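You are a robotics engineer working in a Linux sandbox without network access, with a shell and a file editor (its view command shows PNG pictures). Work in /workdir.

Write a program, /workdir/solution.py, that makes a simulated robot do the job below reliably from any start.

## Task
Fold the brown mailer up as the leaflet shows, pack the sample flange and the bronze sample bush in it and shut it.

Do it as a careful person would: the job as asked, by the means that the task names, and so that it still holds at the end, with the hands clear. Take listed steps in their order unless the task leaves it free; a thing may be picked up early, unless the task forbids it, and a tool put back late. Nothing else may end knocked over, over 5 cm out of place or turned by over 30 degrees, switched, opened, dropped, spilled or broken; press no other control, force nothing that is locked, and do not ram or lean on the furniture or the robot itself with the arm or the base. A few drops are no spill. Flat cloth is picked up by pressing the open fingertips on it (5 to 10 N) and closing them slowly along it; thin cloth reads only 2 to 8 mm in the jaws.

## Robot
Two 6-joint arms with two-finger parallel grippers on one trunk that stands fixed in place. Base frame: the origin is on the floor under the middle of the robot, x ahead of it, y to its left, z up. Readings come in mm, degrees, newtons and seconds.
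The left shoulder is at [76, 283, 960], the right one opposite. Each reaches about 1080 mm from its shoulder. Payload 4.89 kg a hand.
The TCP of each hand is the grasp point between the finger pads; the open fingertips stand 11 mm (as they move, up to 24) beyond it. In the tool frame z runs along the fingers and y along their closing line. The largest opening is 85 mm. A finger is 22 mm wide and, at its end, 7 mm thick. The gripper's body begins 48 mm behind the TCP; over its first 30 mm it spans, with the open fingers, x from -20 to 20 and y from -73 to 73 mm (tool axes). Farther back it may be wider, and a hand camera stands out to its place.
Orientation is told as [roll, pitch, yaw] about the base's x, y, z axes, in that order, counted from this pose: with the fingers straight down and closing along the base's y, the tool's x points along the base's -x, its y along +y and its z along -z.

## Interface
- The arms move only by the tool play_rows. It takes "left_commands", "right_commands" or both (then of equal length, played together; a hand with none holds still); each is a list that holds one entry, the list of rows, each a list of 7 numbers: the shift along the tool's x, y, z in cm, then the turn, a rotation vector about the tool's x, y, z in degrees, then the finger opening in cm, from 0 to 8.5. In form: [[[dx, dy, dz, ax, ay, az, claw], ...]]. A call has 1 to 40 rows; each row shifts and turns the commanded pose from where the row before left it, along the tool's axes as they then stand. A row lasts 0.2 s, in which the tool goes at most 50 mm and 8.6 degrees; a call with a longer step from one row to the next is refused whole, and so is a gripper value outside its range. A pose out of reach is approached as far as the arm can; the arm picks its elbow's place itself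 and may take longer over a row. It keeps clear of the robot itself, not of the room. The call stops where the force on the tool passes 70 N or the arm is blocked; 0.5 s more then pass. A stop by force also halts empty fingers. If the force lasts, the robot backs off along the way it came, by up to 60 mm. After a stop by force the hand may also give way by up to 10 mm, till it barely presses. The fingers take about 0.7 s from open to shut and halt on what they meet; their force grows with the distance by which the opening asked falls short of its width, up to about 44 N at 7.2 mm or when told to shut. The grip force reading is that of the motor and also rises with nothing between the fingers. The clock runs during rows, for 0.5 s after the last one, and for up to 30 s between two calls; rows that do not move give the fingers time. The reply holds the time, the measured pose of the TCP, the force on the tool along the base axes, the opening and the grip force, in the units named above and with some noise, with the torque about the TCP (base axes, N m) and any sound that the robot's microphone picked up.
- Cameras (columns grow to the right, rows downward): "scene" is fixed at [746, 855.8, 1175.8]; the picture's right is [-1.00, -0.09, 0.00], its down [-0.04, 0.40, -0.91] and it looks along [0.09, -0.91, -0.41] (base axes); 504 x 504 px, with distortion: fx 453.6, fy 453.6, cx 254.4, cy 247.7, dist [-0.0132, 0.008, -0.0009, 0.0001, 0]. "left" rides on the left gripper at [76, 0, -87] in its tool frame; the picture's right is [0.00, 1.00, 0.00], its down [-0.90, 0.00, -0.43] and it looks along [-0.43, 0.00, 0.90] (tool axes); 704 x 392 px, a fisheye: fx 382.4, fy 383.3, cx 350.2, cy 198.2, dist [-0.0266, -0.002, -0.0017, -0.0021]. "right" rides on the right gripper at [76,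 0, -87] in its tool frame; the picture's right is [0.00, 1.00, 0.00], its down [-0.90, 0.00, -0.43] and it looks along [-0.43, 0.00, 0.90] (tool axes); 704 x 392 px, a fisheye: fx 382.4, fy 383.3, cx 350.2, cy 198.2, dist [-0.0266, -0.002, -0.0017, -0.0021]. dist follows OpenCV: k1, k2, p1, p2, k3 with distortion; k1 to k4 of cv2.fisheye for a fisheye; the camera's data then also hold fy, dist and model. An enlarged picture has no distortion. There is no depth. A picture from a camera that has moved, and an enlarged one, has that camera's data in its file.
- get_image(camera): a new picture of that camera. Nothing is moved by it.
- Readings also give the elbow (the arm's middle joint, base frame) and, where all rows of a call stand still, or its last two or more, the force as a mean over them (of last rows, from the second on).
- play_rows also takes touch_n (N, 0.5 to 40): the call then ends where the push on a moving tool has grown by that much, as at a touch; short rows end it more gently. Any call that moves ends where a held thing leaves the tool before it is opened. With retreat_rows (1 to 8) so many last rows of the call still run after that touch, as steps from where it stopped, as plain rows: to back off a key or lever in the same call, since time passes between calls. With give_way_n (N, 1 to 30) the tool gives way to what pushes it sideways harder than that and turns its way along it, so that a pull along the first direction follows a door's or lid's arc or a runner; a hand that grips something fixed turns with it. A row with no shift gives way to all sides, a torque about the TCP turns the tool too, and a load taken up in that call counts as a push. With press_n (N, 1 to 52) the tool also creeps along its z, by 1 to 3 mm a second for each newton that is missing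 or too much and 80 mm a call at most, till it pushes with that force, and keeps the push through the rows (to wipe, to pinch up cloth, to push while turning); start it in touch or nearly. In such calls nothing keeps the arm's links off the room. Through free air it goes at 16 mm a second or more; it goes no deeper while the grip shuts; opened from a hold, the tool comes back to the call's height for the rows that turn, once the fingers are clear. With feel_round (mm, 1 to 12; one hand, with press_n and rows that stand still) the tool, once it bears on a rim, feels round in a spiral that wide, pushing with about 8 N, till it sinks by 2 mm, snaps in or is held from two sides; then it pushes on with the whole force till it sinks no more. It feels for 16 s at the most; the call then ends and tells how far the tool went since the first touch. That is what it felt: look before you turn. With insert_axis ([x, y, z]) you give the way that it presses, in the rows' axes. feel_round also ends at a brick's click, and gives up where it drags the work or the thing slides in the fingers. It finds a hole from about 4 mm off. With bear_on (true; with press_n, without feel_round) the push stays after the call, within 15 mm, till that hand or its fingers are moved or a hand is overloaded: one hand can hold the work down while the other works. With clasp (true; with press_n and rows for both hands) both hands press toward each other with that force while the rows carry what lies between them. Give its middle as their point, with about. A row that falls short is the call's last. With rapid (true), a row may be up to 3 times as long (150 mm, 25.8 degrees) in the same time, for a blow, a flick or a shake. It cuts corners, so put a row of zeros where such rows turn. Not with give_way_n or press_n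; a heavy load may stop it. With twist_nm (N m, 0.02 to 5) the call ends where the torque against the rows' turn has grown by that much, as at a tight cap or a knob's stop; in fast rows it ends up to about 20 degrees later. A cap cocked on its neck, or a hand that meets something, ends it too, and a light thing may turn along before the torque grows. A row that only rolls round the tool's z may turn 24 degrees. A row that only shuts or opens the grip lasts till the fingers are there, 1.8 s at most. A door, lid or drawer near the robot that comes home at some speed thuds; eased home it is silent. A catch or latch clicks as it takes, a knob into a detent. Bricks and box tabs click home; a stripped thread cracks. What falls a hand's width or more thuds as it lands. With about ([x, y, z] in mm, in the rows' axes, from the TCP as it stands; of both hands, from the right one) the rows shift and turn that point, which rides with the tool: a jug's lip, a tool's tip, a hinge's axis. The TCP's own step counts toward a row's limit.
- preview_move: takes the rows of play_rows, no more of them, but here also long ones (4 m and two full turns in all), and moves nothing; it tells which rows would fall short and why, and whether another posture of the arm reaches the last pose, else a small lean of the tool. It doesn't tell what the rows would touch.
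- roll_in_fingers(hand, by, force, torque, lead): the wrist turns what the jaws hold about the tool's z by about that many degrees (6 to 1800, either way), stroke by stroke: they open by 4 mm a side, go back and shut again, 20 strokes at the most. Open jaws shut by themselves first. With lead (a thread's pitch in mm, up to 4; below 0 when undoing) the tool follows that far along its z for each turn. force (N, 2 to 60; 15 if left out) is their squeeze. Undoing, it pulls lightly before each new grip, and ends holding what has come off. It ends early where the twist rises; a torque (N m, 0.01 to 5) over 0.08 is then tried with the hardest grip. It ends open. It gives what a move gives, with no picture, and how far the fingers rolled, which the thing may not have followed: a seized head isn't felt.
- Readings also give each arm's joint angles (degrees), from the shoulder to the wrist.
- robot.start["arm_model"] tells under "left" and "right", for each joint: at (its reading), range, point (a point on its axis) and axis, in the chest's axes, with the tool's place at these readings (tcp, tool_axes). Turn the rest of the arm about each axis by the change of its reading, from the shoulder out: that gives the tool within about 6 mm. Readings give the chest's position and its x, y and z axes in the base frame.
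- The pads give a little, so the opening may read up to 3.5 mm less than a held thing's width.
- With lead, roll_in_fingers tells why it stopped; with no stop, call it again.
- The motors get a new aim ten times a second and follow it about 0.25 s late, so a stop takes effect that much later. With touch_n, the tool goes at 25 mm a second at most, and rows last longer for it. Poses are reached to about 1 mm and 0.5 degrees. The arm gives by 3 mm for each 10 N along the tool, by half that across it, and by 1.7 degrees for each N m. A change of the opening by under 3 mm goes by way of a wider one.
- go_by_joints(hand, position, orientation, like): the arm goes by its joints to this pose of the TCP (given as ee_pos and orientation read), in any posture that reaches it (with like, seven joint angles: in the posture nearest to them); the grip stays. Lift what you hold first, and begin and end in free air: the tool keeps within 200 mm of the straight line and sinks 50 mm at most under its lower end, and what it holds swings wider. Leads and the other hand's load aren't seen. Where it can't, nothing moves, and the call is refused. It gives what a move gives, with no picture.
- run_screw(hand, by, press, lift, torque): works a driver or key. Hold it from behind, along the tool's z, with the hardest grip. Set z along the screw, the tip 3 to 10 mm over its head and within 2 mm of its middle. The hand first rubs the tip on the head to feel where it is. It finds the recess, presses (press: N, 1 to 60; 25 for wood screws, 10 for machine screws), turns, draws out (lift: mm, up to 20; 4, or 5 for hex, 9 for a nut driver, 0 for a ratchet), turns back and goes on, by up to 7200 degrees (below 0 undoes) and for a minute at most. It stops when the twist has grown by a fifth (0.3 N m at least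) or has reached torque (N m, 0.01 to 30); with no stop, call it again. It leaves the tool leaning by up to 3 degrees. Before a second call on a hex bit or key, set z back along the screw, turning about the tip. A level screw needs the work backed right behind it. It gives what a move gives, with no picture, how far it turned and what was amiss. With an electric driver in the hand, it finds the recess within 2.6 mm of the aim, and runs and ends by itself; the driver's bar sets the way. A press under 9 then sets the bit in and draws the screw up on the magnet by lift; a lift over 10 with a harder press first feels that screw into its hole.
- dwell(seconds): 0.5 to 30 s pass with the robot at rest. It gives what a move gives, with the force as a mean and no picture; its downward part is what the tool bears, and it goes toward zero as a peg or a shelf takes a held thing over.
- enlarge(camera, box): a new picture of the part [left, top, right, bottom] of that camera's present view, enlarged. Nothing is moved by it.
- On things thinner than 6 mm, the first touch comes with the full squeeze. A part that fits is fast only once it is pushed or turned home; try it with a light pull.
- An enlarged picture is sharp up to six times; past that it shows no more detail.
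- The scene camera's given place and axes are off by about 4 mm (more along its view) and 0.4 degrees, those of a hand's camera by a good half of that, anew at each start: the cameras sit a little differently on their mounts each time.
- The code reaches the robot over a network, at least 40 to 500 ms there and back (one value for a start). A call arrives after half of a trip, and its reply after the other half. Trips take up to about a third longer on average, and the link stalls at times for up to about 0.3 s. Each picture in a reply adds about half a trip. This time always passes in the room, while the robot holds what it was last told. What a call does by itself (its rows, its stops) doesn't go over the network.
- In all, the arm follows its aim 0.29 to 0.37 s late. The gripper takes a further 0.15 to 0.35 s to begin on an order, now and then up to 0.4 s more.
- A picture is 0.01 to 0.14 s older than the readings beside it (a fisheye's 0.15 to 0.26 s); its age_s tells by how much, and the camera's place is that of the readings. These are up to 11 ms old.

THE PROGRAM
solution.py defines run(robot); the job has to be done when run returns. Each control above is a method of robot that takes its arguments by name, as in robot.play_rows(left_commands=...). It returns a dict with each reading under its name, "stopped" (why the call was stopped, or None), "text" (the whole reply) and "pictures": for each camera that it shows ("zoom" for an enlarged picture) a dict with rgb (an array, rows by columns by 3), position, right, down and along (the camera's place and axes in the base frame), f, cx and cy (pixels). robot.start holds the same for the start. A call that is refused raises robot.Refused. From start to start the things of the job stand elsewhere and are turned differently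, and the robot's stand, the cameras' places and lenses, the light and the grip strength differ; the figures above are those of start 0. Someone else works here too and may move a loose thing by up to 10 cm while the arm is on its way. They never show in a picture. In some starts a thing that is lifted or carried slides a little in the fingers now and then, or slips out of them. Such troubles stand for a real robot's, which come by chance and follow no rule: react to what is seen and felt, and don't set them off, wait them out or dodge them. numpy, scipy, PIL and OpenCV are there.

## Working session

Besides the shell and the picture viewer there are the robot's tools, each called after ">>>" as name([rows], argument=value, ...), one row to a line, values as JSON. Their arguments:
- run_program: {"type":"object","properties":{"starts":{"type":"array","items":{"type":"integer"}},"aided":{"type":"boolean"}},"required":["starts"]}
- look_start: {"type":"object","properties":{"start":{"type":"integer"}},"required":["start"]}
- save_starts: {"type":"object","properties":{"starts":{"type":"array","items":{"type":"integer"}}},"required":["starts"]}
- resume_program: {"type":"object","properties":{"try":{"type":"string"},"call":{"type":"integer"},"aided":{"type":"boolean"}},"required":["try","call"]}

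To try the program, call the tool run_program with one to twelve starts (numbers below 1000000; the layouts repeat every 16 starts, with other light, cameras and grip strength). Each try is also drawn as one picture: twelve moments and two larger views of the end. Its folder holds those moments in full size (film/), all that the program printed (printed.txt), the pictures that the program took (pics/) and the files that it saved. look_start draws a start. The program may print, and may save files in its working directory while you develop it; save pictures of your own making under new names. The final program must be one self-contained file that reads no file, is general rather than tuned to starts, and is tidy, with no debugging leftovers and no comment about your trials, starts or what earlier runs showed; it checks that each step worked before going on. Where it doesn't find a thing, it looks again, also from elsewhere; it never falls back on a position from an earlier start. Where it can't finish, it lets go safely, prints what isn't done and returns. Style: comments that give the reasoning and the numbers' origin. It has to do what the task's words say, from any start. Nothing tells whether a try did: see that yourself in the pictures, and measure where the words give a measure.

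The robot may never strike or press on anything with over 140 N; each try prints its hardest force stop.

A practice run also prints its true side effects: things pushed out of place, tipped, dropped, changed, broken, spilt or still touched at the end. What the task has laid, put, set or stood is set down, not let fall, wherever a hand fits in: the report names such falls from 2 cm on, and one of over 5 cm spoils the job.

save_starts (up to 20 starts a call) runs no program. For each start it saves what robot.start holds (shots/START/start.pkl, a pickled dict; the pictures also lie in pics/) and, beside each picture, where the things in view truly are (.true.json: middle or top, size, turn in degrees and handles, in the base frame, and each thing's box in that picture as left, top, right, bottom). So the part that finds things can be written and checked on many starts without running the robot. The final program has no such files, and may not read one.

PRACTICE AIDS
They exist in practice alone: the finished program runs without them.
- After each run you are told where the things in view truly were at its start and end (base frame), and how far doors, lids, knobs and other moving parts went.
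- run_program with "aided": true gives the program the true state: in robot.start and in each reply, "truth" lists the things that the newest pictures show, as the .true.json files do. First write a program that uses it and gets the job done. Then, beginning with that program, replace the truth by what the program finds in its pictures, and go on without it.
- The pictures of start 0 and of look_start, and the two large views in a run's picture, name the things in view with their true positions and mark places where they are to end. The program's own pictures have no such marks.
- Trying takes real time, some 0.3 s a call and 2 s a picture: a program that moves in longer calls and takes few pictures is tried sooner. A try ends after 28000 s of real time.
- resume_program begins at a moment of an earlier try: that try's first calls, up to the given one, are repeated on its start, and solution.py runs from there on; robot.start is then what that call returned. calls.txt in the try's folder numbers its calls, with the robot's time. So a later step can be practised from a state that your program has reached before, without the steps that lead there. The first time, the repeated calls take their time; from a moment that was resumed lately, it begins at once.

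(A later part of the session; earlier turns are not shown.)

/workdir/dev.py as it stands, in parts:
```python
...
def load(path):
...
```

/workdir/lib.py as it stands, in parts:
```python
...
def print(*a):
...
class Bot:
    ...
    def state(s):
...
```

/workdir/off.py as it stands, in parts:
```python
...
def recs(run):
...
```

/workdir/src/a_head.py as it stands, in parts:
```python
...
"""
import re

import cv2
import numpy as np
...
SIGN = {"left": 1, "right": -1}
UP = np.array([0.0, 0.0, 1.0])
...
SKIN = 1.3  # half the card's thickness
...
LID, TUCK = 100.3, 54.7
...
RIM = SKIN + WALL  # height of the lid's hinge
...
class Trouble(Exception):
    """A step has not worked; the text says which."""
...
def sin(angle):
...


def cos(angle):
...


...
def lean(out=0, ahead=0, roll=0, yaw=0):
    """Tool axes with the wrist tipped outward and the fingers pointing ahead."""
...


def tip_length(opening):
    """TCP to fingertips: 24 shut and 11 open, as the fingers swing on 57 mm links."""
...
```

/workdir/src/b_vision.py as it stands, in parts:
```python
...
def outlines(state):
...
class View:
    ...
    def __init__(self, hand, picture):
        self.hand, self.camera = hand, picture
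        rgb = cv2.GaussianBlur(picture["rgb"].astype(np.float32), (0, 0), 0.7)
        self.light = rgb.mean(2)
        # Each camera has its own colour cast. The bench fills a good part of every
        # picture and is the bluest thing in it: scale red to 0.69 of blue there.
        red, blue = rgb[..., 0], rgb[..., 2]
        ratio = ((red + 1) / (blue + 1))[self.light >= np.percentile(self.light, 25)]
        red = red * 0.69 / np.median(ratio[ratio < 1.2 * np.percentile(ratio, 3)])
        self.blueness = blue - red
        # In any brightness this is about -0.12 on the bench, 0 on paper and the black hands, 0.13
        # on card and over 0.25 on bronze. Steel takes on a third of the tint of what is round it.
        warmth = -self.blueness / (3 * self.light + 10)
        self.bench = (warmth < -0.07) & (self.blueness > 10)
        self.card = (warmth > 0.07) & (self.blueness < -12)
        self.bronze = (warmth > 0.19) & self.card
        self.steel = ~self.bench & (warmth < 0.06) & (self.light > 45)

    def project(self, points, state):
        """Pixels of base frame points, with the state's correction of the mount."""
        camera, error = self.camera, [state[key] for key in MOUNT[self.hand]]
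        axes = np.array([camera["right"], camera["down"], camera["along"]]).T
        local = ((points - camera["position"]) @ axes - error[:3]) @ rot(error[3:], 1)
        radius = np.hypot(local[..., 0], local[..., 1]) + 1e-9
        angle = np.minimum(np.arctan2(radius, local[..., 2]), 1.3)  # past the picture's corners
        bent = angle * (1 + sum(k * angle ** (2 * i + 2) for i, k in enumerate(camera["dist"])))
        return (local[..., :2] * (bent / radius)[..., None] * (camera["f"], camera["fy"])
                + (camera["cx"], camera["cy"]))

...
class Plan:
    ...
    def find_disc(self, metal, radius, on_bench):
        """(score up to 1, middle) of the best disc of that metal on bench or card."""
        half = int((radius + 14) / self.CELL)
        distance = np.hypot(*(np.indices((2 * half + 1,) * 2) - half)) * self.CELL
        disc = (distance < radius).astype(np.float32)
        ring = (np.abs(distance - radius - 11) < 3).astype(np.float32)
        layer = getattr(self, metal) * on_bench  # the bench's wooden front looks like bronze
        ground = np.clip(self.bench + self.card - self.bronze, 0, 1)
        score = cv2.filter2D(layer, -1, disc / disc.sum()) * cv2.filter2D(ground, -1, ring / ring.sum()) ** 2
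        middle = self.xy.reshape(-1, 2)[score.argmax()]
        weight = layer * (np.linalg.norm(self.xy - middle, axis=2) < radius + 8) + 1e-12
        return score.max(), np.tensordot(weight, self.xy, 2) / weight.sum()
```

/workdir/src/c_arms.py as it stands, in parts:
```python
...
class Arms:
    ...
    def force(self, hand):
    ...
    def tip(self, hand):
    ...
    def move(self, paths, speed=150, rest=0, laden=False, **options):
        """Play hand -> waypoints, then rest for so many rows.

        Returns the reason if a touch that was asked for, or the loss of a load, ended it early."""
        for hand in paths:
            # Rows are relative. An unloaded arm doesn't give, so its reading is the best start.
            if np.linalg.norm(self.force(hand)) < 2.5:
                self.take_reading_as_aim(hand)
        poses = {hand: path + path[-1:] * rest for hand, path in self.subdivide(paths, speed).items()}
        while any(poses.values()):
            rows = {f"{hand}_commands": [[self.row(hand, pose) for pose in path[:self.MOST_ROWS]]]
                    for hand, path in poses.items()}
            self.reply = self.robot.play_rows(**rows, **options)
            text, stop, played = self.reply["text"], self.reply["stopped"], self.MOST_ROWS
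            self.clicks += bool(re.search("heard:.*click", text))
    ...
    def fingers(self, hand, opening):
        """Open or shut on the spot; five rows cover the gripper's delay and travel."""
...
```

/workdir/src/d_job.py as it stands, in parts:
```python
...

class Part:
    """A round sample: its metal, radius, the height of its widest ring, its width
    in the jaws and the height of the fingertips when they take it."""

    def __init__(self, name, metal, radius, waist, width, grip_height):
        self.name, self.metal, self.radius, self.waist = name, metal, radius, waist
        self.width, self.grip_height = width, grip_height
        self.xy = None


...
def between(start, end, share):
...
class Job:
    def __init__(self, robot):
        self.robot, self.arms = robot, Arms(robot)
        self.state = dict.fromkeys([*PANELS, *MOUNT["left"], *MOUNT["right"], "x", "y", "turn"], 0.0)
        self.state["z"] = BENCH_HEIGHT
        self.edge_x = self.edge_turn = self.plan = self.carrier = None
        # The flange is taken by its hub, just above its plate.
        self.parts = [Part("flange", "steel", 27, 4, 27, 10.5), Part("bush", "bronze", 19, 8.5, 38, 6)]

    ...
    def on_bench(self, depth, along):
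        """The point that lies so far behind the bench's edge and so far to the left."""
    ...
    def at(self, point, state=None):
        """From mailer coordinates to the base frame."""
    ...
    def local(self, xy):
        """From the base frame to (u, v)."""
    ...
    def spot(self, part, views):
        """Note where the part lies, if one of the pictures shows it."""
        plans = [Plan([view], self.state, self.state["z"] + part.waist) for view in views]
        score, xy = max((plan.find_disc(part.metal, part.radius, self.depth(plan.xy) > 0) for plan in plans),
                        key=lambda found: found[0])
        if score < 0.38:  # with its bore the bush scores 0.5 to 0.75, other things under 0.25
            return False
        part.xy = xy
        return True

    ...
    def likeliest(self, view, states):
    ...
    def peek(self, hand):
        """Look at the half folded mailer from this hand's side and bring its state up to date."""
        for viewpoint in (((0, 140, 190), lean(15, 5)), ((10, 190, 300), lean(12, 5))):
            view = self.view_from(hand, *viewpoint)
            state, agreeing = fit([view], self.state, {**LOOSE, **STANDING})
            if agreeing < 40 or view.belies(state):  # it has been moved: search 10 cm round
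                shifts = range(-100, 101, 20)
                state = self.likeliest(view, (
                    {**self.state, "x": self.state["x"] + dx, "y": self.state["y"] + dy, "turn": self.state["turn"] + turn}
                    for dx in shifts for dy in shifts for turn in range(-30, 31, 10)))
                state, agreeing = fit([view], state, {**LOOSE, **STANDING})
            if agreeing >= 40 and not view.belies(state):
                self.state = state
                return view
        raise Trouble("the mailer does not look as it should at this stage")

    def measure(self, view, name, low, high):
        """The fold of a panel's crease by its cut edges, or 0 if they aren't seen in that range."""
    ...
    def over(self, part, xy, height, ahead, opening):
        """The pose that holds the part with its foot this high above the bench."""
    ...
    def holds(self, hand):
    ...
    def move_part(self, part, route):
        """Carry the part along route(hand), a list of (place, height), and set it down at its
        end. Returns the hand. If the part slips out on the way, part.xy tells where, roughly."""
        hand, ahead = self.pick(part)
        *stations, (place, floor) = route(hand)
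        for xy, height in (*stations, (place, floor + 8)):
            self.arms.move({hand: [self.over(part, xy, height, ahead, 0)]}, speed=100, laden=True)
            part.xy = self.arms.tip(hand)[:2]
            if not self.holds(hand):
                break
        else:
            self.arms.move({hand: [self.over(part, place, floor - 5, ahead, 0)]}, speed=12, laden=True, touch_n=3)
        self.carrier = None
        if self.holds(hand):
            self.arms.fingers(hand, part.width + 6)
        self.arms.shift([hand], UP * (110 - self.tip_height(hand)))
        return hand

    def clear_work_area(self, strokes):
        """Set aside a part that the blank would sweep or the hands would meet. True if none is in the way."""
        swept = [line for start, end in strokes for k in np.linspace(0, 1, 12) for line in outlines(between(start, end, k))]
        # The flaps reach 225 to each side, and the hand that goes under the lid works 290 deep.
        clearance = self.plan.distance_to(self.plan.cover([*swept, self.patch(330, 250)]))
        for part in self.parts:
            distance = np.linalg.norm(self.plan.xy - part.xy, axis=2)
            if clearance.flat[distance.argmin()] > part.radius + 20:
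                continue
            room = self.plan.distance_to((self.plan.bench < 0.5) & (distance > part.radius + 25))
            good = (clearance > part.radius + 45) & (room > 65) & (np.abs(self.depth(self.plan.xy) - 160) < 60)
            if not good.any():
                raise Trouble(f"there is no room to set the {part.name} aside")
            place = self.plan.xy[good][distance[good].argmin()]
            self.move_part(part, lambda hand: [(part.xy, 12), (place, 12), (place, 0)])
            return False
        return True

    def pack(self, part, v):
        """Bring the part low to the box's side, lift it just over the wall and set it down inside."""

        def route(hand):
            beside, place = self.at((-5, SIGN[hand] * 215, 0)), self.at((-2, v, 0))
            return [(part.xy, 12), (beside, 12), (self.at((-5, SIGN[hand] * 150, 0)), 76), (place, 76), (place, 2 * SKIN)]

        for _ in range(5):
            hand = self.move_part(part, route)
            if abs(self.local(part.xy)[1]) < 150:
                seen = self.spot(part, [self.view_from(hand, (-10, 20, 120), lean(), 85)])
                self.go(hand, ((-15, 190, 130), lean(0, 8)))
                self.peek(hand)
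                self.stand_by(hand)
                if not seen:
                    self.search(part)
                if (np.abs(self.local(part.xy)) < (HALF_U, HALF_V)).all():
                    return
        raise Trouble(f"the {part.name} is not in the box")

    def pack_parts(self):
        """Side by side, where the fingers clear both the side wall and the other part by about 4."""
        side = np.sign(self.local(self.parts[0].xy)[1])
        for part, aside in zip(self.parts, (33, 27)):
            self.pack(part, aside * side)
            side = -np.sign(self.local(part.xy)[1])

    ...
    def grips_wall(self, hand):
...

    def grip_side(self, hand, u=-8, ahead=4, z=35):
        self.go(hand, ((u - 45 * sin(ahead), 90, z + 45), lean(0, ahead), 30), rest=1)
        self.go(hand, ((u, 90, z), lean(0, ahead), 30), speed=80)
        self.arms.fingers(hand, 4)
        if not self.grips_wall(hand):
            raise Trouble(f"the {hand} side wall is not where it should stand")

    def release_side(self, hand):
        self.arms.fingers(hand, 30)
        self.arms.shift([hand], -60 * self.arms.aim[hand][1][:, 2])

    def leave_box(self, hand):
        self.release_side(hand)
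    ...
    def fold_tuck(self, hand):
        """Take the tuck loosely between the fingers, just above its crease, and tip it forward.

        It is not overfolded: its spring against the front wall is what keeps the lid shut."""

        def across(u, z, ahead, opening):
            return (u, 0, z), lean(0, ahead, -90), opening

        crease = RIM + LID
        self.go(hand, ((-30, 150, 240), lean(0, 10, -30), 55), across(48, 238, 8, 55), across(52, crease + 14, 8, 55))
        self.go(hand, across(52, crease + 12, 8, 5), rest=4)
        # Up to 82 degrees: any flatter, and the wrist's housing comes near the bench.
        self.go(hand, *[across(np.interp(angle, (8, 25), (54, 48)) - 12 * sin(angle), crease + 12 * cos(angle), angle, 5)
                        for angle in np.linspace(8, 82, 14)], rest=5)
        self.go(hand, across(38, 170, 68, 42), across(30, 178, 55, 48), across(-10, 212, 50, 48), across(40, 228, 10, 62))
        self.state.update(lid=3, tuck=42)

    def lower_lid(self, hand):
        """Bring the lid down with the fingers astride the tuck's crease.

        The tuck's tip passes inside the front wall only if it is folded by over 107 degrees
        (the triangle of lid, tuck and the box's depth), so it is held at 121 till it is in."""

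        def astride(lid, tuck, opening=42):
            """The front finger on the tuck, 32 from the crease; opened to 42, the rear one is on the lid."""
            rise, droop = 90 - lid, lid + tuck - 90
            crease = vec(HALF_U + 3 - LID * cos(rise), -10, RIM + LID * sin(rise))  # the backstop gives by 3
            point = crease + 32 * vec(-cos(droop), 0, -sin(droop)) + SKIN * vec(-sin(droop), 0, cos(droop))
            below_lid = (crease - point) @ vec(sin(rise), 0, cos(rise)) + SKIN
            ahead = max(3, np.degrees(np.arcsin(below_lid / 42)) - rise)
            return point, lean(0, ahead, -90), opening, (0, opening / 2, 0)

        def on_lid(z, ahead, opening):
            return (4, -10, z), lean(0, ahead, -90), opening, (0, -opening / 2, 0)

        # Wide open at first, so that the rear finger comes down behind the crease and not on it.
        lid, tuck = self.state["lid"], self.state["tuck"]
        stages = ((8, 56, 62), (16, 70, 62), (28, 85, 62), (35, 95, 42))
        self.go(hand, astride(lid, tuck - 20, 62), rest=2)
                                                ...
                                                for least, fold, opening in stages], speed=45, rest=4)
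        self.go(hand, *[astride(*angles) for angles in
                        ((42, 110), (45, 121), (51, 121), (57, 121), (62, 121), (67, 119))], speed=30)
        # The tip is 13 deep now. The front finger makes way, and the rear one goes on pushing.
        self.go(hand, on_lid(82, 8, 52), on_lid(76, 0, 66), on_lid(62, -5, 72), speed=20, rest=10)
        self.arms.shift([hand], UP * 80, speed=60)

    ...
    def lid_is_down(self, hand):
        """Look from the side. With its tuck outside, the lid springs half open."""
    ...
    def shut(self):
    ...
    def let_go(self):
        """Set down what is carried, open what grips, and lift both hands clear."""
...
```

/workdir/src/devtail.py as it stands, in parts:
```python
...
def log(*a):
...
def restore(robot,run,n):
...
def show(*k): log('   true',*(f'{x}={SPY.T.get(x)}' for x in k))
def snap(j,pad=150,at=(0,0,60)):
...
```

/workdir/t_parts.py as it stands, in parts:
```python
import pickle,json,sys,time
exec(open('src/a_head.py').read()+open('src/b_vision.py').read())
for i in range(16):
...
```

```bash
cd /workdir; python3 - <<'E'
def rep(a,b):
    global s
    assert s.count(a)==1,a
    s=s.replace(a,b)
s=open('src/b_vision.py').read()
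a=s.index("        # Each camera has its own colour cast"); b=s.index("    def project(self")
s=s[:a]+'''        # Each camera has its own colour cast. The bench fills a good part of every picture
        # and is the bluest thing in it: scale red and green to their usual share of blue there.
        red, green, blue = cv2.split(rgb + 1)
        ratio, lit = red / blue, self.light >= np.percentile(self.light, 25)
        bluest = lit & (ratio < 1.2 * np.percentile(ratio[lit], 3))
        self.blueness = blue - red * 0.69 / np.median(ratio[bluest])
        yellowness = green * 0.81 / np.median((green / blue)[bluest]) - blue
        # In any brightness this is about -0.12 on the bench, 0 on paper and the black hands
        # and 0.13 on card. Steel takes on a third of the tint of what is round it.
        warmth = -self.blueness / (3 * self.light + 10)
        self.bench = (warmth < -0.07) & (self.blueness > 10)
        self.card = (warmth > 0.07) & (self.blueness < -12)
        self.steel = ~self.bench & (warmth < 0.06) & (self.light > 45)
        # Shaded card is as warm as bronze but less yellow: up to 0.11, against 0.14.
        self.bronze = self.card & (yellowness / (3 * self.light + 40) > 0.115)

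'''+s[b:]
rep('''        layer = getattr(self, metal) * on_bench  # the bench's wooden front looks like bronze
        ground = np.clip(self.bench + self.card - self.bronze, 0, 1)
''','''        layer = getattr(self, metal) * on_bench  # the bench's wooden front looks like bronze
        ground = np.clip(self.bench + self.card + self.steel - getattr(self, metal), 0, 1)
''')
rep("ring / ring.sum()) ** 2","ring / ring.sum()) ** 4")
rep('''of the best disc of that metal on bench or card."""''','''of the best disc of that metal that is seen to lie free all round."""''')
open('src/b_vision.py','w').write(s)
s=open('src/c_arms.py').read()
rep('''            # Rows are relative. An unloaded arm doesn't give, so its reading is the best start.
            if np.linalg.norm(self.force(hand)) < 2.5:''','''            # Rows are relative. A lightly loaded arm hardly gives, so its reading is the best start.
            if np.linalg.norm(self.force(hand)) < 6:''')
open('src/c_arms.py','w').write(s)
s=open('src/d_job.py').read()
rep('''    """A round sample: its metal, radius, the height of its widest ring, its width
    in the jaws and the height of the fingertips when they take it."""

    def __init__(self, name, metal, radius, waist, width, grip_height):
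        self.name, self.metal, self.radius, self.waist = name, metal, radius, waist
        self.width, self.grip_height = width, grip_height
        self.xy = None
''','''    """A round sample, as measured on pictures of it."""

    name: str
    metal: str
    radius: float
    solid: float  # the least share of its disc that shows as metal
    waist: float  # height of its widest ring
    width: float  # in the jaws
    grip_height: float  # of the fingertips when they take it
    xy: np.ndarray = None
''')
rep("class Part:","@dataclass\nclass Part:")
rep('''[Part("flange", "steel", 27, 4, 27, 10.5), Part("bush", "bronze", 19, 8.5, 38, 6)]''','''[Part("flange", "steel", radius=27, solid=0.95, waist=4, width=27, grip_height=10.5),
                      Part("bush", "bronze", radius=19, solid=0.55, waist=8.5, width=38, grip_height=6)]''')
rep("if score < 0.38:  # with its bore the bush scores 0.5 to 0.75, other things under 0.25","if score < 0.68 * part.solid:  # the leaflet's white margins score up to 0.5 as steel")
rep("so it is held at 121 till it is in","so it is held at 126 till it is in")
rep('''        self.go(hand, *[astride(*angles) for angles in
                        ((42, 110), (45, 121), (51, 121), (57, 121), (62, 121), (67, 119))], speed=30)
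''','''        self.go(hand, astride(42, 110), astride(45, 121), astride(50, 126), speed=30)
        self.go(hand, astride(56, 126), astride(62, 126), astride(67, 122), speed=30)
''')
open('src/d_job.py','w').write(s)
s=open('src/a_head.py').read()
rep("import re\n","import re\nfrom dataclasses import dataclass\n")
open('src/a_head.py','w').write(s)
E
cat > x.py <<'E'
def dev(robot):
    j=restore(robot,'031_start30',251)
    K=('x','y','turn','tilt','front','back','lid','tuck')
    go=j.go; n=[0]
    def g(h,*a,**k):
        n[0]+=1
        if n[0] in (3,4): a=[((w[0][0]-16,w[0][1],w[0][2]+4),w[1],58,(0,29,0)) for w in a]
        return go(h,*a,**k)
    j.go=g
    j.lower_lid('left'); show(*K); j.go=go; snap(j,130,(0,0,90))
    for i in range(3):
        d=j.lid_is_down('left'); log(d,j.state['lid'],j.state['tuck']); show(*K)
        if d: break
        j.go("left", ((-30, 150, 240), lean(0, 10, -30), 62), ((-20, -10, 230), lean(0, 5, -90), 62))
        j.lower_lid('left'); snap(j,130,(0,0,90))
E
./B x.py
```

```text
1295 solution.py
```

>>> resume_program(try="031_start30", call=251, aided=true)

```text
start 30: the program ran to its end; ended at 642 s after 24 calls; force stops 0; side effects: none; picture: runs/032_start30/film.png
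truly, at the start (base frame, mm): brown mailer middle [721.0, -29.0, 741.0], turned -92.0 degrees; sample flange middle [894.0, -216.0, 748.0], turned -111.0 degrees; brown mailer inside top [725.0, -29.0, 743.0], turned -92.0 degrees; bronze sample bush middle [902.0, 212.0, 748.0], turned 129.0 degrees; brown mailer right inner wall middle [713.0, -219.0, 741.0], turned to -0.0 degrees (shut 90.0, open 0.0); brown mailer right front ear middle [636.0, -138.0, 741.0], turned to -0.0 degrees (shut 90.0, open 0.0); brown mailer right wall top middle [715.0, -186.0, 741.0], turned to -0.0 degrees (shut 90.0, open 0.0); brown mailer right outer wall middle [716.0, -153.0, 741.0], turned to -0.0 degrees (shut 90.0, open 0.0); brown mailer left inner wall middle [728.0, 162.0, 741.0], turned to -0.0 degrees (shut 90.0, open 0.0); brown mailer right back ear middle [797.0, -144.0, 741.0], turned to 0.0 degrees (shut 90.0, open 0.0); brown mailer left wall top middle [726.0, 129.0, 741.0], turned to -0.0 degrees (shut 90.0, open 0.0); brown mailer front wall middle [639.0, -26.0, 741.0], turned to 0.0 degrees (shut 90.0, open 0.0); brown mailer left front ear middle [644.0, 87.0, 741.0], turned to -0.0 degrees (shut 90.0, open 0.0); brown mailer left outer wall middle [725.0, 95.0, 741.0], turned to -0.0 degrees (shut 90.0, open 0.0); brown mailer back wall middle [803.0, -32.0, 741.0], turned to -0.0 degrees (shut 90.0, open 0.0); brown mailer right lid wing middle [879.0, -139.0, 741.0], turned to 0.0 degrees (shut 90.0, open 0.0)
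truly, at the end (base frame, mm): brown mailer middle [702.0, 18.0, 741.0], turned -92.0 degrees; brown mailer back wall middle [753.0, 17.0, 772.0], turned to 91.1 degrees (shut 90.0, open 0.0); brown mailer lid middle [703.0, 18.0, 804.0], turned to 87.8 degrees (shut 90.0, open 0.0); brown mailer right lid wing middle [700.0, -63.0, 781.0], turned to 90.9 degrees (shut 90.0, open 0.0); brown mailer right wall top middle [699.0, -72.0, 802.0], turned to 91.7 degrees (shut 90.0, open 0.0); brown mailer right inner wall middle [699.0, -68.0, 773.0], turned to 87.6 degrees (shut 90.0, open 0.0); brown mailer right outer wall middle [699.0, -75.0, 772.0], turned to 89.6 degrees (shut 90.0, open 0.0); brown mailer tuck flap middle [653.0, 20.0, 777.0], turned to 91.8 degrees (shut 90.0, open 0.0); brown mailer front wall middle [650.0, 20.0, 772.0], turned to 89.3 degrees (shut 90.0, open 0.0); brown mailer left wall top middle [705.0, 108.0, 803.0], turned to 89.9 degrees (shut 90.0, open 0.0); brown mailer left lid wing middle [705.0, 99.0, 781.0], turned to 92.8 degrees (shut 90.0, open 0.0); brown mailer left outer wall middle [705.0, 112.0, 772.0], turned to 89.5 degrees (shut 90.0, open 0.0); brown mailer left front ear middle [676.0, 109.0, 771.0], turned to 89.4 degrees (shut 90.0, open 0.0); leaflet middle [1197.0, -67.0, 873.0], turned -90.0 degrees
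truly, parts that move: brown mailer right inner wall turns from 90 (shut) to 0 (open) degrees: -0 at the start, -0 to 109.7 on the way, 87.6 at the end; brown mailer right front ear turns from 90 (shut) to 0 (open) degrees: -0 at the start, -58.7 to 159.3 on the way, 89.4 at the end; brown mailer right wall top turns from 90 (shut) to 0 (open) degrees: -0 at the start, -0.2 to 99 on the way, 91.7 at the end; brown mailer right outer wall turns from 90 (shut) to 0 (open) degrees: -0 at the start, -0.1 to 90.4 on the way, 89.6 at the end; brown mailer left inner wall turns from 90 (shut) to 0 (open) degrees: -0 at the start, -0 to 109.5 on the way, 89.2 at the end; brown mailer right back ear turns from 90 (shut) to 0 (open) degrees: 0 at the start, -27.9 to 156.9 on the way, 89.5 at the end; brown mailer left wall top turns from 90 (shut) to 0 (open) degrees: -0 at the start, -0.2 to 98.2 on the way, 89.9 at the end; brown mailer front wall turns from 90 (shut) to 0 (open) degrees: 0 at the start, -5.8 to 155.3 on the way, 89.3 at the end
```

```bash
cd /workdir; ./L | sed -E 's/(flange|bush)=[-0-9,]+ //g; s/:[0-9]+ t[0-9]+//' | cut -c1-130
```

```text
/workdir/runs/032_start30
252 g x=699 y=18 tk=43 B=88 rbe=89 rw=91 rr=92 ri=87 rs=90 rfe=89 F=90 lw=93 lbe=89 
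253 g L F-0.9,-2.0,3.4 x=702 tk=84 B=91 lid=36 lr=90 
254 g L F-2.9,0.9,3.1 tk=87 lid=50 
255 g L F-3.5,-0.1,1.9 lid=66 
256 g L F1.0,1.5,5.2 lid=85 tk=48 
257 lower_lid x=698 lid=49 
 true x=698.0 y=18.0 turn=0.0 tilt=0 front=89.7 back=91.3 lid=48.6 tuck=48.0
 263 fit n=117 697.5,19.4,-0.9 F=77 ERR -0.5,1.4,-0.9,-12.8
False 50 50
 true x=698.0 y=18.0 turn=0.0 tilt=0 front=89.7 back=91.3 lid=48.6 tuck=48.0
266 lower_lid L F-4.6,0.4,2.2 x=704 tk=67 lid=55 
267 lower_lid L F-9.2,-0.1,4.9 o44.7 turn=-2 lid=59 tk=115 
268 lower_lid L F-6.5,0.1,2.1 tk=110 lid=75 
269 lower_lid L F1.5,-1.3,2.6 x=702 lid=88 tk=92 
 275 fit n=182 702.5,19.0,-1.9 F=86 ERR 0.5,1.0,0.1,-3.0
True 90 90
 true x=702.0 y=18.0 turn=-2.0 tilt=0 front=89.3 back=91.1 lid=87.8 tuck=91.8
```

```bash
cd /workdir; python3 - <<'E'
def rep(a,b):
    global s
    assert s.count(a)==1,a
    s=s.replace(a,b)
s=open('src/d_job.py').read()
a=s.index("        for xy, height in (*stations"); b=s.index("        self.carrier = None\n        if self.holds")
s=s[:a]+'''        for xy, height in (*stations, (place, floor + 10)):
            path = {hand: [self.over(part, xy, height, ahead, 0)]}
            while self.holds(hand) and self.arms.move(path, speed=100, laden=True):
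                self.arms.fingers(hand, 0)  # a loss was reported: the jaws tell whether it is one
        if self.holds(hand):  # by touch, as it may have slid in the fingers
            self.arms.move({hand: [self.over(part, place, floor - 5, ahead, 0)]}, speed=12, laden=True, touch_n=3)
        part.xy = self.arms.tip(hand)[:2]
'''+s[b:]
rep("def pack(self, part, v):","def pack(self, part, side):")
rep('''            beside, place = self.at((-5, SIGN[hand] * 215, 0)), self.at((-2, v, 0))
            return [(part.xy, 12), (beside, 12), (self.at((-5, SIGN[hand] * 150, 0)), 76), (place, 76), (place, 2 * SKIN)]
''','''            # So far aside, the fingers clear both the side wall and the other part by about 3.
            place = self.at((-2, side * (46 - part.width / 2), 0))
            far, close = (self.at((-5, SIGN[hand] * v, 0)) for v in (215, 150))
            return [(part.xy, 12), (far, 12), (close, 76), (place, 76), (place, 2 * SKIN)]
''')
rep('''        """Side by side, where the fingers clear both the side wall and the other part by about 4."""
''','''        """Side by side, the first one in the half that it comes to first."""
''')
rep('''        for part, aside in zip(self.parts, (33, 27)):
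            self.pack(part, aside * side)''','''        for part in self.parts:
            self.pack(part, side)''')
open('src/d_job.py','w').write(s)
E
grep -n -m3 "pick\|leave_box\|release_side" runs/031_start19/log.txt | cut -c1-80; python3 -c "
import pickle
print([(r['n'],r['tag']) for r in pickle.load(open('runs/031_start19/recs.pkl','rb')) if r['tag'] in('pick','leave_box')])"
```

```text
102:149 release_side:993 t372 L F-1.2,-0.5,-0.8 lr=90 
105:158 pick:678 t387 R o25.2  
115:177 pick:678 t420 L o37.0  
[(152, 'leave_box'), (155, 'pick'), (174, 'pick')]
```

```bash
cd /workdir; cat > x.py <<'E'
def dev(robot):
    j=restore(robot,'031_start19',153)
    mv=j.arms.move; drops=[('flange',1,.6),('flange',3,.22),('bush',2,.9),('bush',3,.55)]
    def m(paths,**k):
        f=inspect.stack(0)[1]
        if k.get('laden') and drops and 'touch_n' not in k:
            L=f.frame.f_locals; name,i,share=drops[0]
            if L['part'].name==name and L['xy'] is L['stations'][i][0] and L['height']==L['stations'][i][1]:
                drops.pop(0); (h,(g,)),=paths.items(); p=j.arms.aim[h][0]
                mv({h:[(p+share*(g[0]-p),g[1],0)]},**k); j.arms.fingers(h,L['part'].width+8); j.arms.fingers(h,0); log('DROP',name,j.local(j.arms.tip(h)[:2])); return 'x'
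        return mv(paths,**k)
    j.arms.move=m
    j.pack_parts(); snap(j,130); j.shut(); j.let_go(); snap(j,130); log('done')
E
./B x.py
```

```text
1295 solution.py
```

>>> resume_program(try="031_start19", call=153, aided=true)

```text
start 19: the program ran to its end; ended at 697 s after 165 calls; force stops 0; side effects: pk bush was dropped, not set down; bronze sample bush was let fall 6 cm into its place; picture: runs/033_start19/film.png
truly, at the start (base frame, mm): brown mailer middle [726.0, -34.0, 741.0], turned -76.0 degrees; sample flange middle [876.0, -310.0, 748.0], turned 70.0 degrees; brown mailer inside top [730.0, -33.0, 743.0], turned -76.0 degrees; bronze sample bush middle [712.0, 354.0, 748.0], turned -71.0 degrees; brown mailer left inner wall middle [681.0, 151.0, 741.0], turned to -0.0 degrees (shut 90.0, open 0.0); brown mailer left wall top middle [689.0, 119.0, 741.0], turned to -0.0 degrees (shut 90.0, open 0.0); brown mailer left outer wall middle [697.0, 86.0, 741.0], turned to -0.0 degrees (shut 90.0, open 0.0); brown mailer left back ear middle [778.0, 94.0, 741.0], turned to 0.0 degrees (shut 90.0, open 0.0); brown mailer left front ear middle [621.0, 56.0, 741.0], turned to -0.0 degrees (shut 90.0, open 0.0); brown mailer right front ear middle [674.0, -163.0, 741.0], turned to -0.0 degrees (shut 90.0, open 0.0); brown mailer left lid wing middle [859.0, 105.0, 741.0], turned to 0.0 degrees (shut 90.0, open 0.0); brown mailer right inner wall middle [771.0, -220.0, 741.0], turned to -0.0 degrees (shut 90.0, open 0.0); brown mailer right wall top middle [763.0, -188.0, 741.0], turned to -0.0 degrees (shut 90.0, open 0.0); brown mailer right outer wall middle [755.0, -155.0, 741.0], turned to -0.0 degrees (shut 90.0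, open 0.0); brown mailer front wall middle [646.0, -54.0, 741.0], turned to 0.0 degrees (shut 90.0, open 0.0); brown mailer back wall middle [806.0, -15.0, 741.0], turned to -0.0 degrees (shut 90.0, open 0.0)
truly, at the end (base frame, mm): brown mailer middle [695.0, 40.0, 741.0], turned -92.0 degrees; brown mailer left wall top middle [698.0, 130.0, 803.0], turned to 87.2 degrees (shut 90.0, open 0.0); brown mailer left outer wall middle [698.0, 134.0, 772.0], turned to 89.5 degrees (shut 90.0, open 0.0); brown mailer left front ear middle [668.0, 131.0, 771.0], turned to 89.4 degrees (shut 90.0, open 0.0); brown mailer left lid wing middle [699.0, 122.0, 778.0], turned to 91.4 degrees (shut 90.0, open 0.0); brown mailer left inner wall middle [698.0, 127.0, 773.0], turned to 92.1 degrees (shut 90.0, open 0.0); brown mailer right wall top middle [692.0, -50.0, 802.0], turned to 91.1 degrees (shut 90.0, open 0.0); brown mailer lid middle [695.0, 40.0, 800.0], turned to 91.4 degrees (shut 90.0, open 0.0); brown mailer right outer wall middle [692.0, -53.0, 772.0], turned to 89.5 degrees (shut 90.0, open 0.0); brown mailer right lid wing middle [693.0, -42.0, 778.0], turned to 89.2 degrees (shut 90.0, open 0.0); brown mailer right inner wall middle [692.0, -46.0, 773.0], turned to 88.2 degrees (shut 90.0, open 0.0); brown mailer front wall middle [643.0, 42.0, 772.0], turned to 89.2 degrees (shut 90.0, open 0.0); brown mailer tuck flap middle [646.0, 42.0, 771.0], turned to 88.2 degrees (shut 90.0, open 0.0); brown mailer back wall middle [746.0, 39.0, 772.0], turned to 91.3 degrees (shut 90.0, open 0.0); leaflet middle [1148.0, 12.0, 873.0], turned -74.0 degrees
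truly, parts that move: brown mailer left inner wall turns from 90 (shut) to 0 (open) degrees: -0 at the start, -0 to 110.5 on the way, 92.1 at the end; brown mailer left wall top turns from 90 (shut) to 0 (open) degrees: -0 at the start, -0.2 to 95 on the way, 87.2 at the end; brown mailer left outer wall turns from 90 (shut) to 0 (open) degrees: -0 at the start, -0 to 90.4 on the way, 89.5 at the end; brown mailer left back ear turns from 90 (shut) to 0 (open) degrees: 0 at the start, -25.1 to 157.5 on the way, 89.5 at the end; brown mailer left front ear turns from 90 (shut) to 0 (open) degrees: -0 at the start, -68.3 to 157.9 on the way, 89.4 at the end; brown mailer right front ear turns from 90 (shut) to 0 (open) degrees: -0 at the start, -68.3 to 160.1 on the way, 89.4 at the end; brown mailer left lid wing turns from 90 (shut) to 0 (open) degrees: 0 at the start, 0 to 158.7 on the way, 91.4 at the end; brown mailer right inner wall turns from 90 (shut) to 0 (open) degrees: -0 at the start, -0 to 111.3 on the way, 88.2 at the end
```

```bash
cd /workdir; ./L | grep -v "fold_wing\|meas\|grip_side\|release_side" | sed -E 's/:[0-9]+ t[0-9]+//; s/row [0-9]+ .*force.*/TOUCH/' | cut -c1-100
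```

```text
/workdir/runs/033_start19
154 m x=697 y=19 flange=876,-310,748,0 bush=712,354,748,0 lr=90 ls=90 lfe=89 li=89 lbe=89 rbe=89 F=9
 disc steel 0.99 878,-309 1.7,1.4
156 m rs=90 
158 m R o25.0 
159 m R o25.0 flange=875,-308,760,0 
160 m R F0.9,0.5,-1.2 o25.0 flange=765,-240,761,1 ri=85 rfe=89 
161 m flange=762,-240,748,0 
DROP flange [ 68.60031124 -261.39817087]
 disc steel 0.98 764,-239 1.9,1.4
167 m R F1.0,0.5,1.8 
169 m R F-1.4,-1.1,1.6 o24.7 
170 m R o24.7 flange=762,-238,760,0 
171 m R o24.7 flange=692,-194,760,0 B=88 
172 m R o24.7 flange=690,-130,824,0 
173 m R o24.7 flange=692,-105,824,0 
174 m y=22 flange=693,-116,748,0 
175 m R F0.2,-1.0,-1.6 
DROP flange [ -4.4595022 -123.48477751]
 disc steel 0.84 694,-120 1.2,-3.5
181 m R F-1.0,1.1,-0.4 
 182 fit n=261 696.3,23.1,-0.2 B=88 lid=1 ERR -0.7,1.1,-0.2,0.0,0.2
 187 fit n=273 696.8,24.0,-0.1 B=89 lid=1 ERR -0.2,2.0,-0.1,0.3,-0.1
190 m L o9.6 y=25 
191 m L o9.6 y=112 
 195 fit n=275 695.7,113.7,-0.3 B=89 lid=1 ERR -0.3,1.7,-0.3,0.2,-0.1
 disc steel 0.98 694,-115 1.5,1.3
201 m R o24.8 
202 m R o24.8 flange=693,-114,762,0 
203 m R o24.8 flange=689,-101,761,0 
204 m R o24.8 flange=688,-37,827,1 
205 m R o24.8 flange=693,81,825,0 
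206 m R o24.8 flange=691,80,763,0 
207 m R e1,-1,5 o24.8 flange=694,79,751,0 TOUCH
 disc steel 0.95 695,80 0.8,0.7
 214 fit n=260 695.2,112.5,-0.3 B=88 lid=2 ERR -0.8,0.5,-0.3,-0.1,0.3
 disc bronze 0.62 716,356 4.3,1.6
220 m L o37.1 
221 m L o37.1 bush=713,355,761,0 
222 m L o37.1 bush=687,328,761,0 
223 m L o37.1 bush=689,270,819,0 
224 m bush=733,357,748,180 
DROP bush [ -5.24727411 157.02415209]
 231 fit n=265 695.0,112.5,-0.3 B=88 lid=2 ERR -1.0,0.5,-0.3,-0.1,0.5
234 m R o9.6 
235 m R o9.6 x=695 y=39 flange=693,6,752,0 
 239 fit n=265 695.4,39.5,-0.2 B=88 lid=2 ERR -0.6,0.5,-0.2,-0.2,0.4
 disc bronze 0.77 736,360 3.0,2.6
 disc bronze 0.61 737,358 3.6,0.8
247 m L o37.3 
248 m L F-0.1,0.1,-1.6 o37.3 bush=733,358,760,180 
249 m L o37.3 bush=686,255,761,179 
250 m L o37.3 bush=687,189,824,180 
251 m L o37.3 bush=689,123,824,180 
252 m bush=689,91,751,0 
DROP bush [-2.91661342 82.30255223]
 disc bronze 0.68 692,94 3.2,2.6
 260 fit n=257 696.0,40.1,-0.1 B=88 lid=1 ERR -0.0,1.1,-0.1,0.2,-0.0
 265 fit n=265 695.4,39.2,-0.2 B=88 lid=1 ERR -0.6,0.2,-0.2,-0.1,0.3
268 m R o9.6 ri=87 
270 m L F-1.5,1.0,-0.7 x=697 lw=159 lid=-3 
271 m B=84 lw=92 
 273 fit n=267 695.2,40.5,-0.1 B=85 lid=-1 ERR -0.8,1.5,-0.1,0.2,-0.0
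274 m x=695 
276 m L F0.3,-3.2,-0.3 o9.6 li=92 
277 m y=41 rr=92 
280 m R F-1.8,-0.8,0.2 x=697 flange=696,9,752,0 bush=689,94,751,0 rw=155 
281 m rw=89 
282 m R F-0.5,1.6,-0.6 
 283 fit n=263 695.1,42.0,-0.2 B=84 lid=-1 ERR -0.9,1.0,-0.2,-0.0,0.4
284 m x=695 flange=693,8,752,0 
285 m R F1.6,-0.5,-0.5 B=89 lid=1 
286 m x=693 lr=87 
 289 fit n=260 692.9,42.8,-1.1 B=90 lid=1 ERR -0.1,1.8,-0.1,0.5,-0.3
291 m tk=4 
292 m L F-1.6,0.5,2.7 tk=76 lid=4 
293 m flange=690,9,751,0 tk=39 lid=1 
295 m L e0,1,4 F-1.7,0.8,4.0 x=695 flange=693,9,751,0 tk=86 B=91 lid=34 
296 m L F-2.2,-0.5,6.2 tk=124 lid=44 
297 m L F0.8,-0.8,2.9 lid=62 
298 m L F0.4,-0.4,3.8 lid=91 tk=88 
 303 fit n=196 693.7,42.0,-0.9 F=89 ERR -0.3,2.0,0.1,-0.3
305 m L F-5.8,-1.3,0.9 x=697 
306 m x=695 turn=-2 
 312 fit n=194 694.8,41.9,-1.8 F=89 ERR -0.2,1.9,0.2,-0.5
314 m L F-1.2,-0.9,0.6 
done
```

```bash
cd /workdir; ./B final; python3 -m pyflakes solution.py 2>&1 | head; awk 'length>120' solution.py | wc -l; awk 'length>120{print FILENAME":"FNR": "length}' src/[a-d]_*.py; grep -n -i "truth\|trial\|debug\|start " solution.py | grep "#\|\"\"\""; sed -n '/def lower_lid/,$p' solution.py
```

```text
1180 solution.py
python3.13: No module named pyflakes
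11
src/d_job.py:63: 121
src/d_job.py:176: 123
src/d_job.py:232: 123
src/d_job.py:263: 124
src/d_job.py:325: 123
src/d_job.py:495: 124
src/d_job.py:509: 122
src/d_job.py:536: 121
src/d_job.py:565: 125
src/d_job.py:616: 121
src/d_job.py:618: 122
    def lower_lid(self, hand):
        """Bring the lid down with the fingers astride the tuck's crease.

        The tuck's tip passes inside the front wall only if it is folded by over 107 degrees
        (the triangle of lid, tuck and the box's depth), so it is held at 126 till it is in."""

        def astride(lid, tuck, opening=42):
            """The front finger on the tuck, 32 from the crease; opened to 42, the rear one is on the lid."""
            rise, droop = 90 - lid, lid + tuck - 90
            crease = vec(HALF_U + 3 - LID * cos(rise), -10, RIM + LID * sin(rise))  # the backstop gives by 3
            point = crease + 32 * vec(-cos(droop), 0, -sin(droop)) + SKIN * vec(-sin(droop), 0, cos(droop))
            below_lid = (crease - point) @ vec(sin(rise), 0, cos(rise)) + SKIN
            ahead = max(3, np.degrees(np.arcsin(below_lid / 42)) - rise)
            return point, lean(0, ahead, -90), opening, (0, opening / 2, 0)

        def on_lid(z, ahead, opening):
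            return (4, -10, z), lean(0, ahead, -90), opening, (0, -opening / 2, 0)

        # Wide open at first, so that the rear finger comes down behind the crease and not on it.
        lid, tuck = self.state["lid"], self.state["tuck"]
        stages = ((8, 56, 62), (16, 70, 62), (28, 85, 62), (35, 95, 42))
        self.go(hand, astride(lid, tuck - 20, 62), rest=2)
        self.go(hand, astride(lid, tuck, 62), *[astride(np.clip(lid, least, 45), max(tuck, fold), opening)
                                                for least, fold, opening in stages], speed=45, rest=4)
        self.go(hand, astride(42, 110), astride(45, 121), astride(50, 126), speed=30)
        self.go(hand, astride(56, 126), astride(62, 126), astride(67, 122), speed=30)
        # The tip is 13 deep now. The front finger makes way, and the rear one goes on pushing.
        self.go(hand, on_lid(82, 8, 52), on_lid(76, 0, 66), on_lid(62, -5, 72), speed=20, rest=10)
        self.arms.shift([hand], UP * 80, speed=60)

    def press_home(self, hand):
        """Push the front wall upright again after the tuck has slid down it, then the lid's edge down."""
        tipped, upright = lean(0, 15, -90), lean(0, 0, -90)
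        self.go(hand, ((-85, -30, 110), tipped), ((-80, -30, 50), tipped), rest=2)
        self.go(hand, ((-57, -30, 50), tipped), speed=25, rest=10)
        self.go(hand, ((-75, -30, 50), tipped), ((-70, -10, 95), tipped), ((-38, 0, 95), upright))
        self.go(hand, ((-38, 0, RIM - 1), upright), speed=25, rest=25)
        self.arms.shift([hand], UP * 30, speed=40)

    def lid_is_down(self, hand):
        """Look from the side. With its tuck outside, the lid springs half open."""
        self.arms.shift([hand], UP * (230 - self.tip_height(hand)))  # over the lid, however it stands
        self.go(hand, ((-10, 170, 225), lean(20)))
        view = self.view_from(hand, (-20, 150, 150), lean(45))
        shut = {**self.state, "back": 90, "lid": 90, "tuck": 90}
        self.state, agreeing = fit([view], shut, {**LOOSE, "front": 3})
        if agreeing < 40 or view.belies(self.state):
            raise Trouble("the box is not where it stood")
        # A lid that is open by over 9 degrees hides these points above the far wall.
        sky = np.array([[self.at((u, -WING_V * SIGN[hand], RIM + 14)) for u in range(-40, -20)]])
        if sample(view.card, view.project(sky, self.state)).mean() < 0.5:
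            return True
        self.state = self.likeliest(view, [{**self.state, "lid": lid, "tuck": tuck}
                                           for lid in range(0, 81, 2) for tuck in range(-40, 111, 10)])
        return False

    def shut(self):
        self.peek("right")
        self.grip_side("right")
        self.fold_wing("left")
        self.grip_side("left", -22, 20, 42)  # in front of the folded wing
        self.release_side("right")
        self.fold_wing("right")
        # A finger behind the back wall sets it upright and keeps the box from being pushed away.
        backstop = lean(60, yaw=-10), 0, (PAD, 0, 0)
        self.go("right", ((20, 190, 130), lean(45)), *[(point, *backstop) for point in ((110, 190, 70), (85, 25, 50))])
        self.go("right", ((53, 25, 50), *backstop), speed=60)
        self.release_side("left")
        self.peek("left")
        for _ in range(4):
            if self.state["lid"] < 15 and self.state["tuck"] < 20:
                self.fold_tuck("left")
            else:
                self.go("left", ((-30, 150, 240), lean(0, 10, -30), 62), ((-20, -10, 230), lean(0, 5, -90), 62))
            self.lower_lid("left")
            if self.lid_is_down("left"):
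                self.press_home("left")
                if self.lid_is_down("left"):
                    self.go("right", ((100, 40, 50), lean(60)), ((100, 190, 80), lean(60)))
                    return
        raise Trouble("the lid does not stay shut")

    def let_go(self):
        """Set down what is carried, open what grips, and lift both hands clear."""
        if self.carrier:
            self.arms.shift([self.carrier], -UP * self.tip_height(self.carrier), speed=20, touch_n=3)
        # The hand that steadies the mailer goes last, or a springy flap would take it along.
        for hand in sorted(HANDS, key=lambda name: self.grips_wall(name) or self.arms.force(name)[2] > 15):
            if self.arms.opening(hand) > 2:
                self.arms.fingers(hand, min(85, self.arms.opening(hand) + (8 if hand == self.carrier else 40)))
            self.arms.shift([hand], -70 * self.arms.aim[hand][1][:, 2], speed=60)
            self.arms.shift([hand], UP * max(0, 200 - self.tip_height(hand)), speed=100)


def run(robot):
    job = Job(robot)
    steps = [("raising the front and back wall", job.raise_walls), ("locking the sides", job.build_sides),
             ("packing the parts", job.pack_parts), ("shutting the lid", job.shut)]
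    try:
        while steps:
            steps[0][1]()
            steps.pop(0)
        print("The mailer is folded, packed and shut.")
    except (Trouble, robot.Refused) as trouble:
        print(f"Stopped: {trouble}. Not done: {', '.join(name for name, _ in steps)}.")
    try:
        job.let_go()
    except (Trouble, robot.Refused) as trouble:
        print(f"The hands could not be lifted clear: {trouble}.")
```

```bash
cd /workdir; python3 - <<'E'
def rep(a,b):
    global s
    assert s.count(a)==1,a
    s=s.replace(a,b)
s=open('src/d_job.py').read()
a=s.index("    def grip_side("); b=s.index("    def release_side(")
s=s[:a]+'''    def grip_side(self, hand, u=-8, ahead=4, z=35):
        for _ in range(2):
            self.go(hand, ((u - 45 * sin(ahead), 90, z + 45), lean(0, ahead), 30), rest=1)
            self.go(hand, ((u, 90, z), lean(0, ahead), 30), speed=80)
            self.arms.fingers(hand, 4)
            if self.grips_wall(hand):
                return
            self.release_side(hand)
            self.peek(hand)
        raise Trouble(f"the {hand} side wall could not be gripped")

'''+s[b:]
a=s.index("        crease = RIM + LID\n"); b=s.index("    def lower_lid(")
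s=s[:a]+'''        crease = RIM + LID
        aside = (-30, 150, 240), lean(0, 10, -30), 55  # higher than the straight tuck's 218
        # Up to 82 degrees: any flatter, and the wrist's housing comes near the bench.
        arc = [across(np.interp(angle, (8, 25), (54, 48)) - 12 * sin(angle), crease + 12 * cos(angle), angle, 5)
               for angle in np.linspace(8, 82, 14)]
        for _ in range(2):
            self.go(hand, aside, across(48, 238, 8, 55), across(52, crease + 14, 8, 55))
            self.go(hand, across(52, crease + 12, 8, 5), rest=4)
            self.go(hand, *arc, rest=5)
            self.go(hand, across(38, 170, 68, 42), across(30, 178, 55, 48), across(-10, 212, 50, 48),
                    across(-10, 240, 20, 55), aside)
            self.state["tuck"] = 39
            if self.measure(self.peek(hand), "tuck", -10, 75) >= 20:
                return
        raise Trouble("the tuck does not stay folded")

'''+s[b:]
rep('''        self.go(hand, astride(lid, tuck - 20, 62), rest=2)
''','''        (u, v, z), *grasp = astride(lid, tuck - 20, 62)
        self.go(hand, ((-30, 150, 240), lean(0, 10, -30), 62), ((u, v, 235), *grasp), ((u, v, z), *grasp), rest=2)
''')
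rep("HALF_U + 3 - LID * cos(rise), -10, RIM + LID * sin(rise))  # the backstop gives by 3","HALF_U + 2 - LID * cos(rise), -10, RIM + LID * sin(rise))  # the box gives by 2")
rep('''        for _ in range(4):
            if self.state["lid"] < 15 and self.state["tuck"] < 20:
                self.fold_tuck("left")
            else:
                self.go("left", ((-30, 150, 240), lean(0, 10, -30), 62), ((-20, -10, 230), lean(0, 5, -90), 62))
''','''        self.fold_tuck("left")
        for _ in range(4):
''')
rep('''        self.go("right", ((20, 190, 130), lean(45)), *[(point, *backstop) for point in ((110, 190, 70), (85, 25, 50))])''',
    '''        self.go("right", ((20, 190, 130), lean(45)), ((110, 190, 70), *backstop), ((85, 25, 50), *backstop))''')
open('src/d_job.py','w').write(s)
E
awk 'length>120{print FNR": "$0}' src/d_job.py
```

```text
63:         return np.array([self.on_bench(*point) for a, b in zip(corners, corners[1:]) for point in np.linspace(a, b, 25)])
176:                     {**self.state, "x": self.state["x"] + dx, "y": self.state["y"] + dy, "turn": self.state["turn"] + turn}
232:             self.arms.move({hand: [self.over(part, part.xy, height, ahead, 68) for height in (70, 22)]}, speed=100, rest=1)
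263:         swept = [line for start, end in strokes for k in np.linspace(0, 1, 12) for line in outlines(between(start, end, k))]
325:             return [(self.at(contact, between(self.state, goal, k)) - axes[:, 2] * tip_length(0), axes, 0) for k in shares]
495:         self.go(hand, *[((overhang, v, z), lean(45, 10), *lower) for v, z in ((240, 50), (232, 5), (222, -12), (203, -26))])
509:             (50, 45, 5, 25), (60, 50, 4, 20), (72, 55, 3, 12), (85, 60, 2, 5), (91, 70, 1, 0), (91, 88, 0, 0))], speed=50)
536:                 self.state.update({f"{hand} {name}": 90 for name in ("side", "ridge", "inner", "front ear", "back ear")})
569:         self.arms.move({hand: [(position + UP, axes, 4), (target + UP, turn @ axes, 4), (target, turn @ axes, 4)]}, speed=60)
```

```bash
cd /workdir; python3 - <<'E'
def rep(a,b):
    global s
    assert s.count(a)==1,a
    s=s.replace(a,b)
s=open('src/d_job.py').read()
rep('''        return np.array([self.on_bench(*point) for a, b in zip(corners, corners[1:]) for point in np.linspace(a, b, 25)])''',
'''        return np.array([self.on_bench(*point)
                         for a, b in zip(corners, corners[1:]) for point in np.linspace(a, b, 25)])''')
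rep('''                shifts = range(-100, 101, 20)
                state = self.likeliest(view, (
                    {**self.state, "x": self.state["x"] + dx, "y": self.state["y"] + dy, "turn": self.state["turn"] + turn}
''','''                last, shifts = self.state, range(-100, 101, 20)
                state = self.likeliest(view, (
                    {**last, "x": last["x"] + dx, "y": last["y"] + dy, "turn": last["turn"] + turn}
''')
rep('''            self.arms.move({hand: [self.over(part, part.xy, height, ahead, 68) for height in (70, 22)]}, speed=100, rest=1)''',
'''            descent = [self.over(part, part.xy, height, ahead, 68) for height in (70, 22)]
            self.arms.move({hand: descent}, speed=100, rest=1)''')
rep('''        swept = [line for start, end in strokes for k in np.linspace(0, 1, 12) for line in outlines(between(start, end, k))]''',
'''        swept = [line for start, end in strokes
                 for k in np.linspace(0, 1, 12) for line in outlines(between(start, end, k))]''')
rep('''            return [(self.at(contact, between(self.state, goal, k)) - axes[:, 2] * tip_length(0), axes, 0) for k in shares]''',
'''            return [(self.at(contact, between(self.state, goal, k)) - axes[:, 2] * tip_length(0), axes, 0)
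                    for k in shares]''')
rep('''*lower) for v, z in ((240, 50), (232, 5), (222, -12), (203, -26))])''','''*lower)
                        for v, z in ((240, 50), (232, 5), (222, -12), (203, -26))])''')
rep('''(50, 45, 5, 25), (60, 50, 4, 20), (72, 55, 3, 12), (85, 60, 2, 5),''','''(50, 45, 5, 25), (60, 50, 4, 20), (72, 55, 3, 12),
            (85, 60, 2, 5),''')
rep('''                self.state.update({f"{hand} {name}": 90 for name in ("side", "ridge", "inner", "front ear", "back ear")})''',
'''                for name in ("side", "ridge", "inner", "front ear", "back ear"):
                    self.state[f"{hand} {name}"] = 90''')
rep('''        self.arms.move({hand: [(position + UP, axes, 4), (target + UP, turn @ axes, 4), (target, turn @ axes, 4)]}, speed=60)''',
'''        path = [(position + UP, axes, 4), (target + UP, turn @ axes, 4), (target, turn @ axes, 4)]
        self.arms.move({hand: path}, speed=60)''')
open('src/d_job.py','w').write(s)
E
./B
```

```text
1299 solution.py
```

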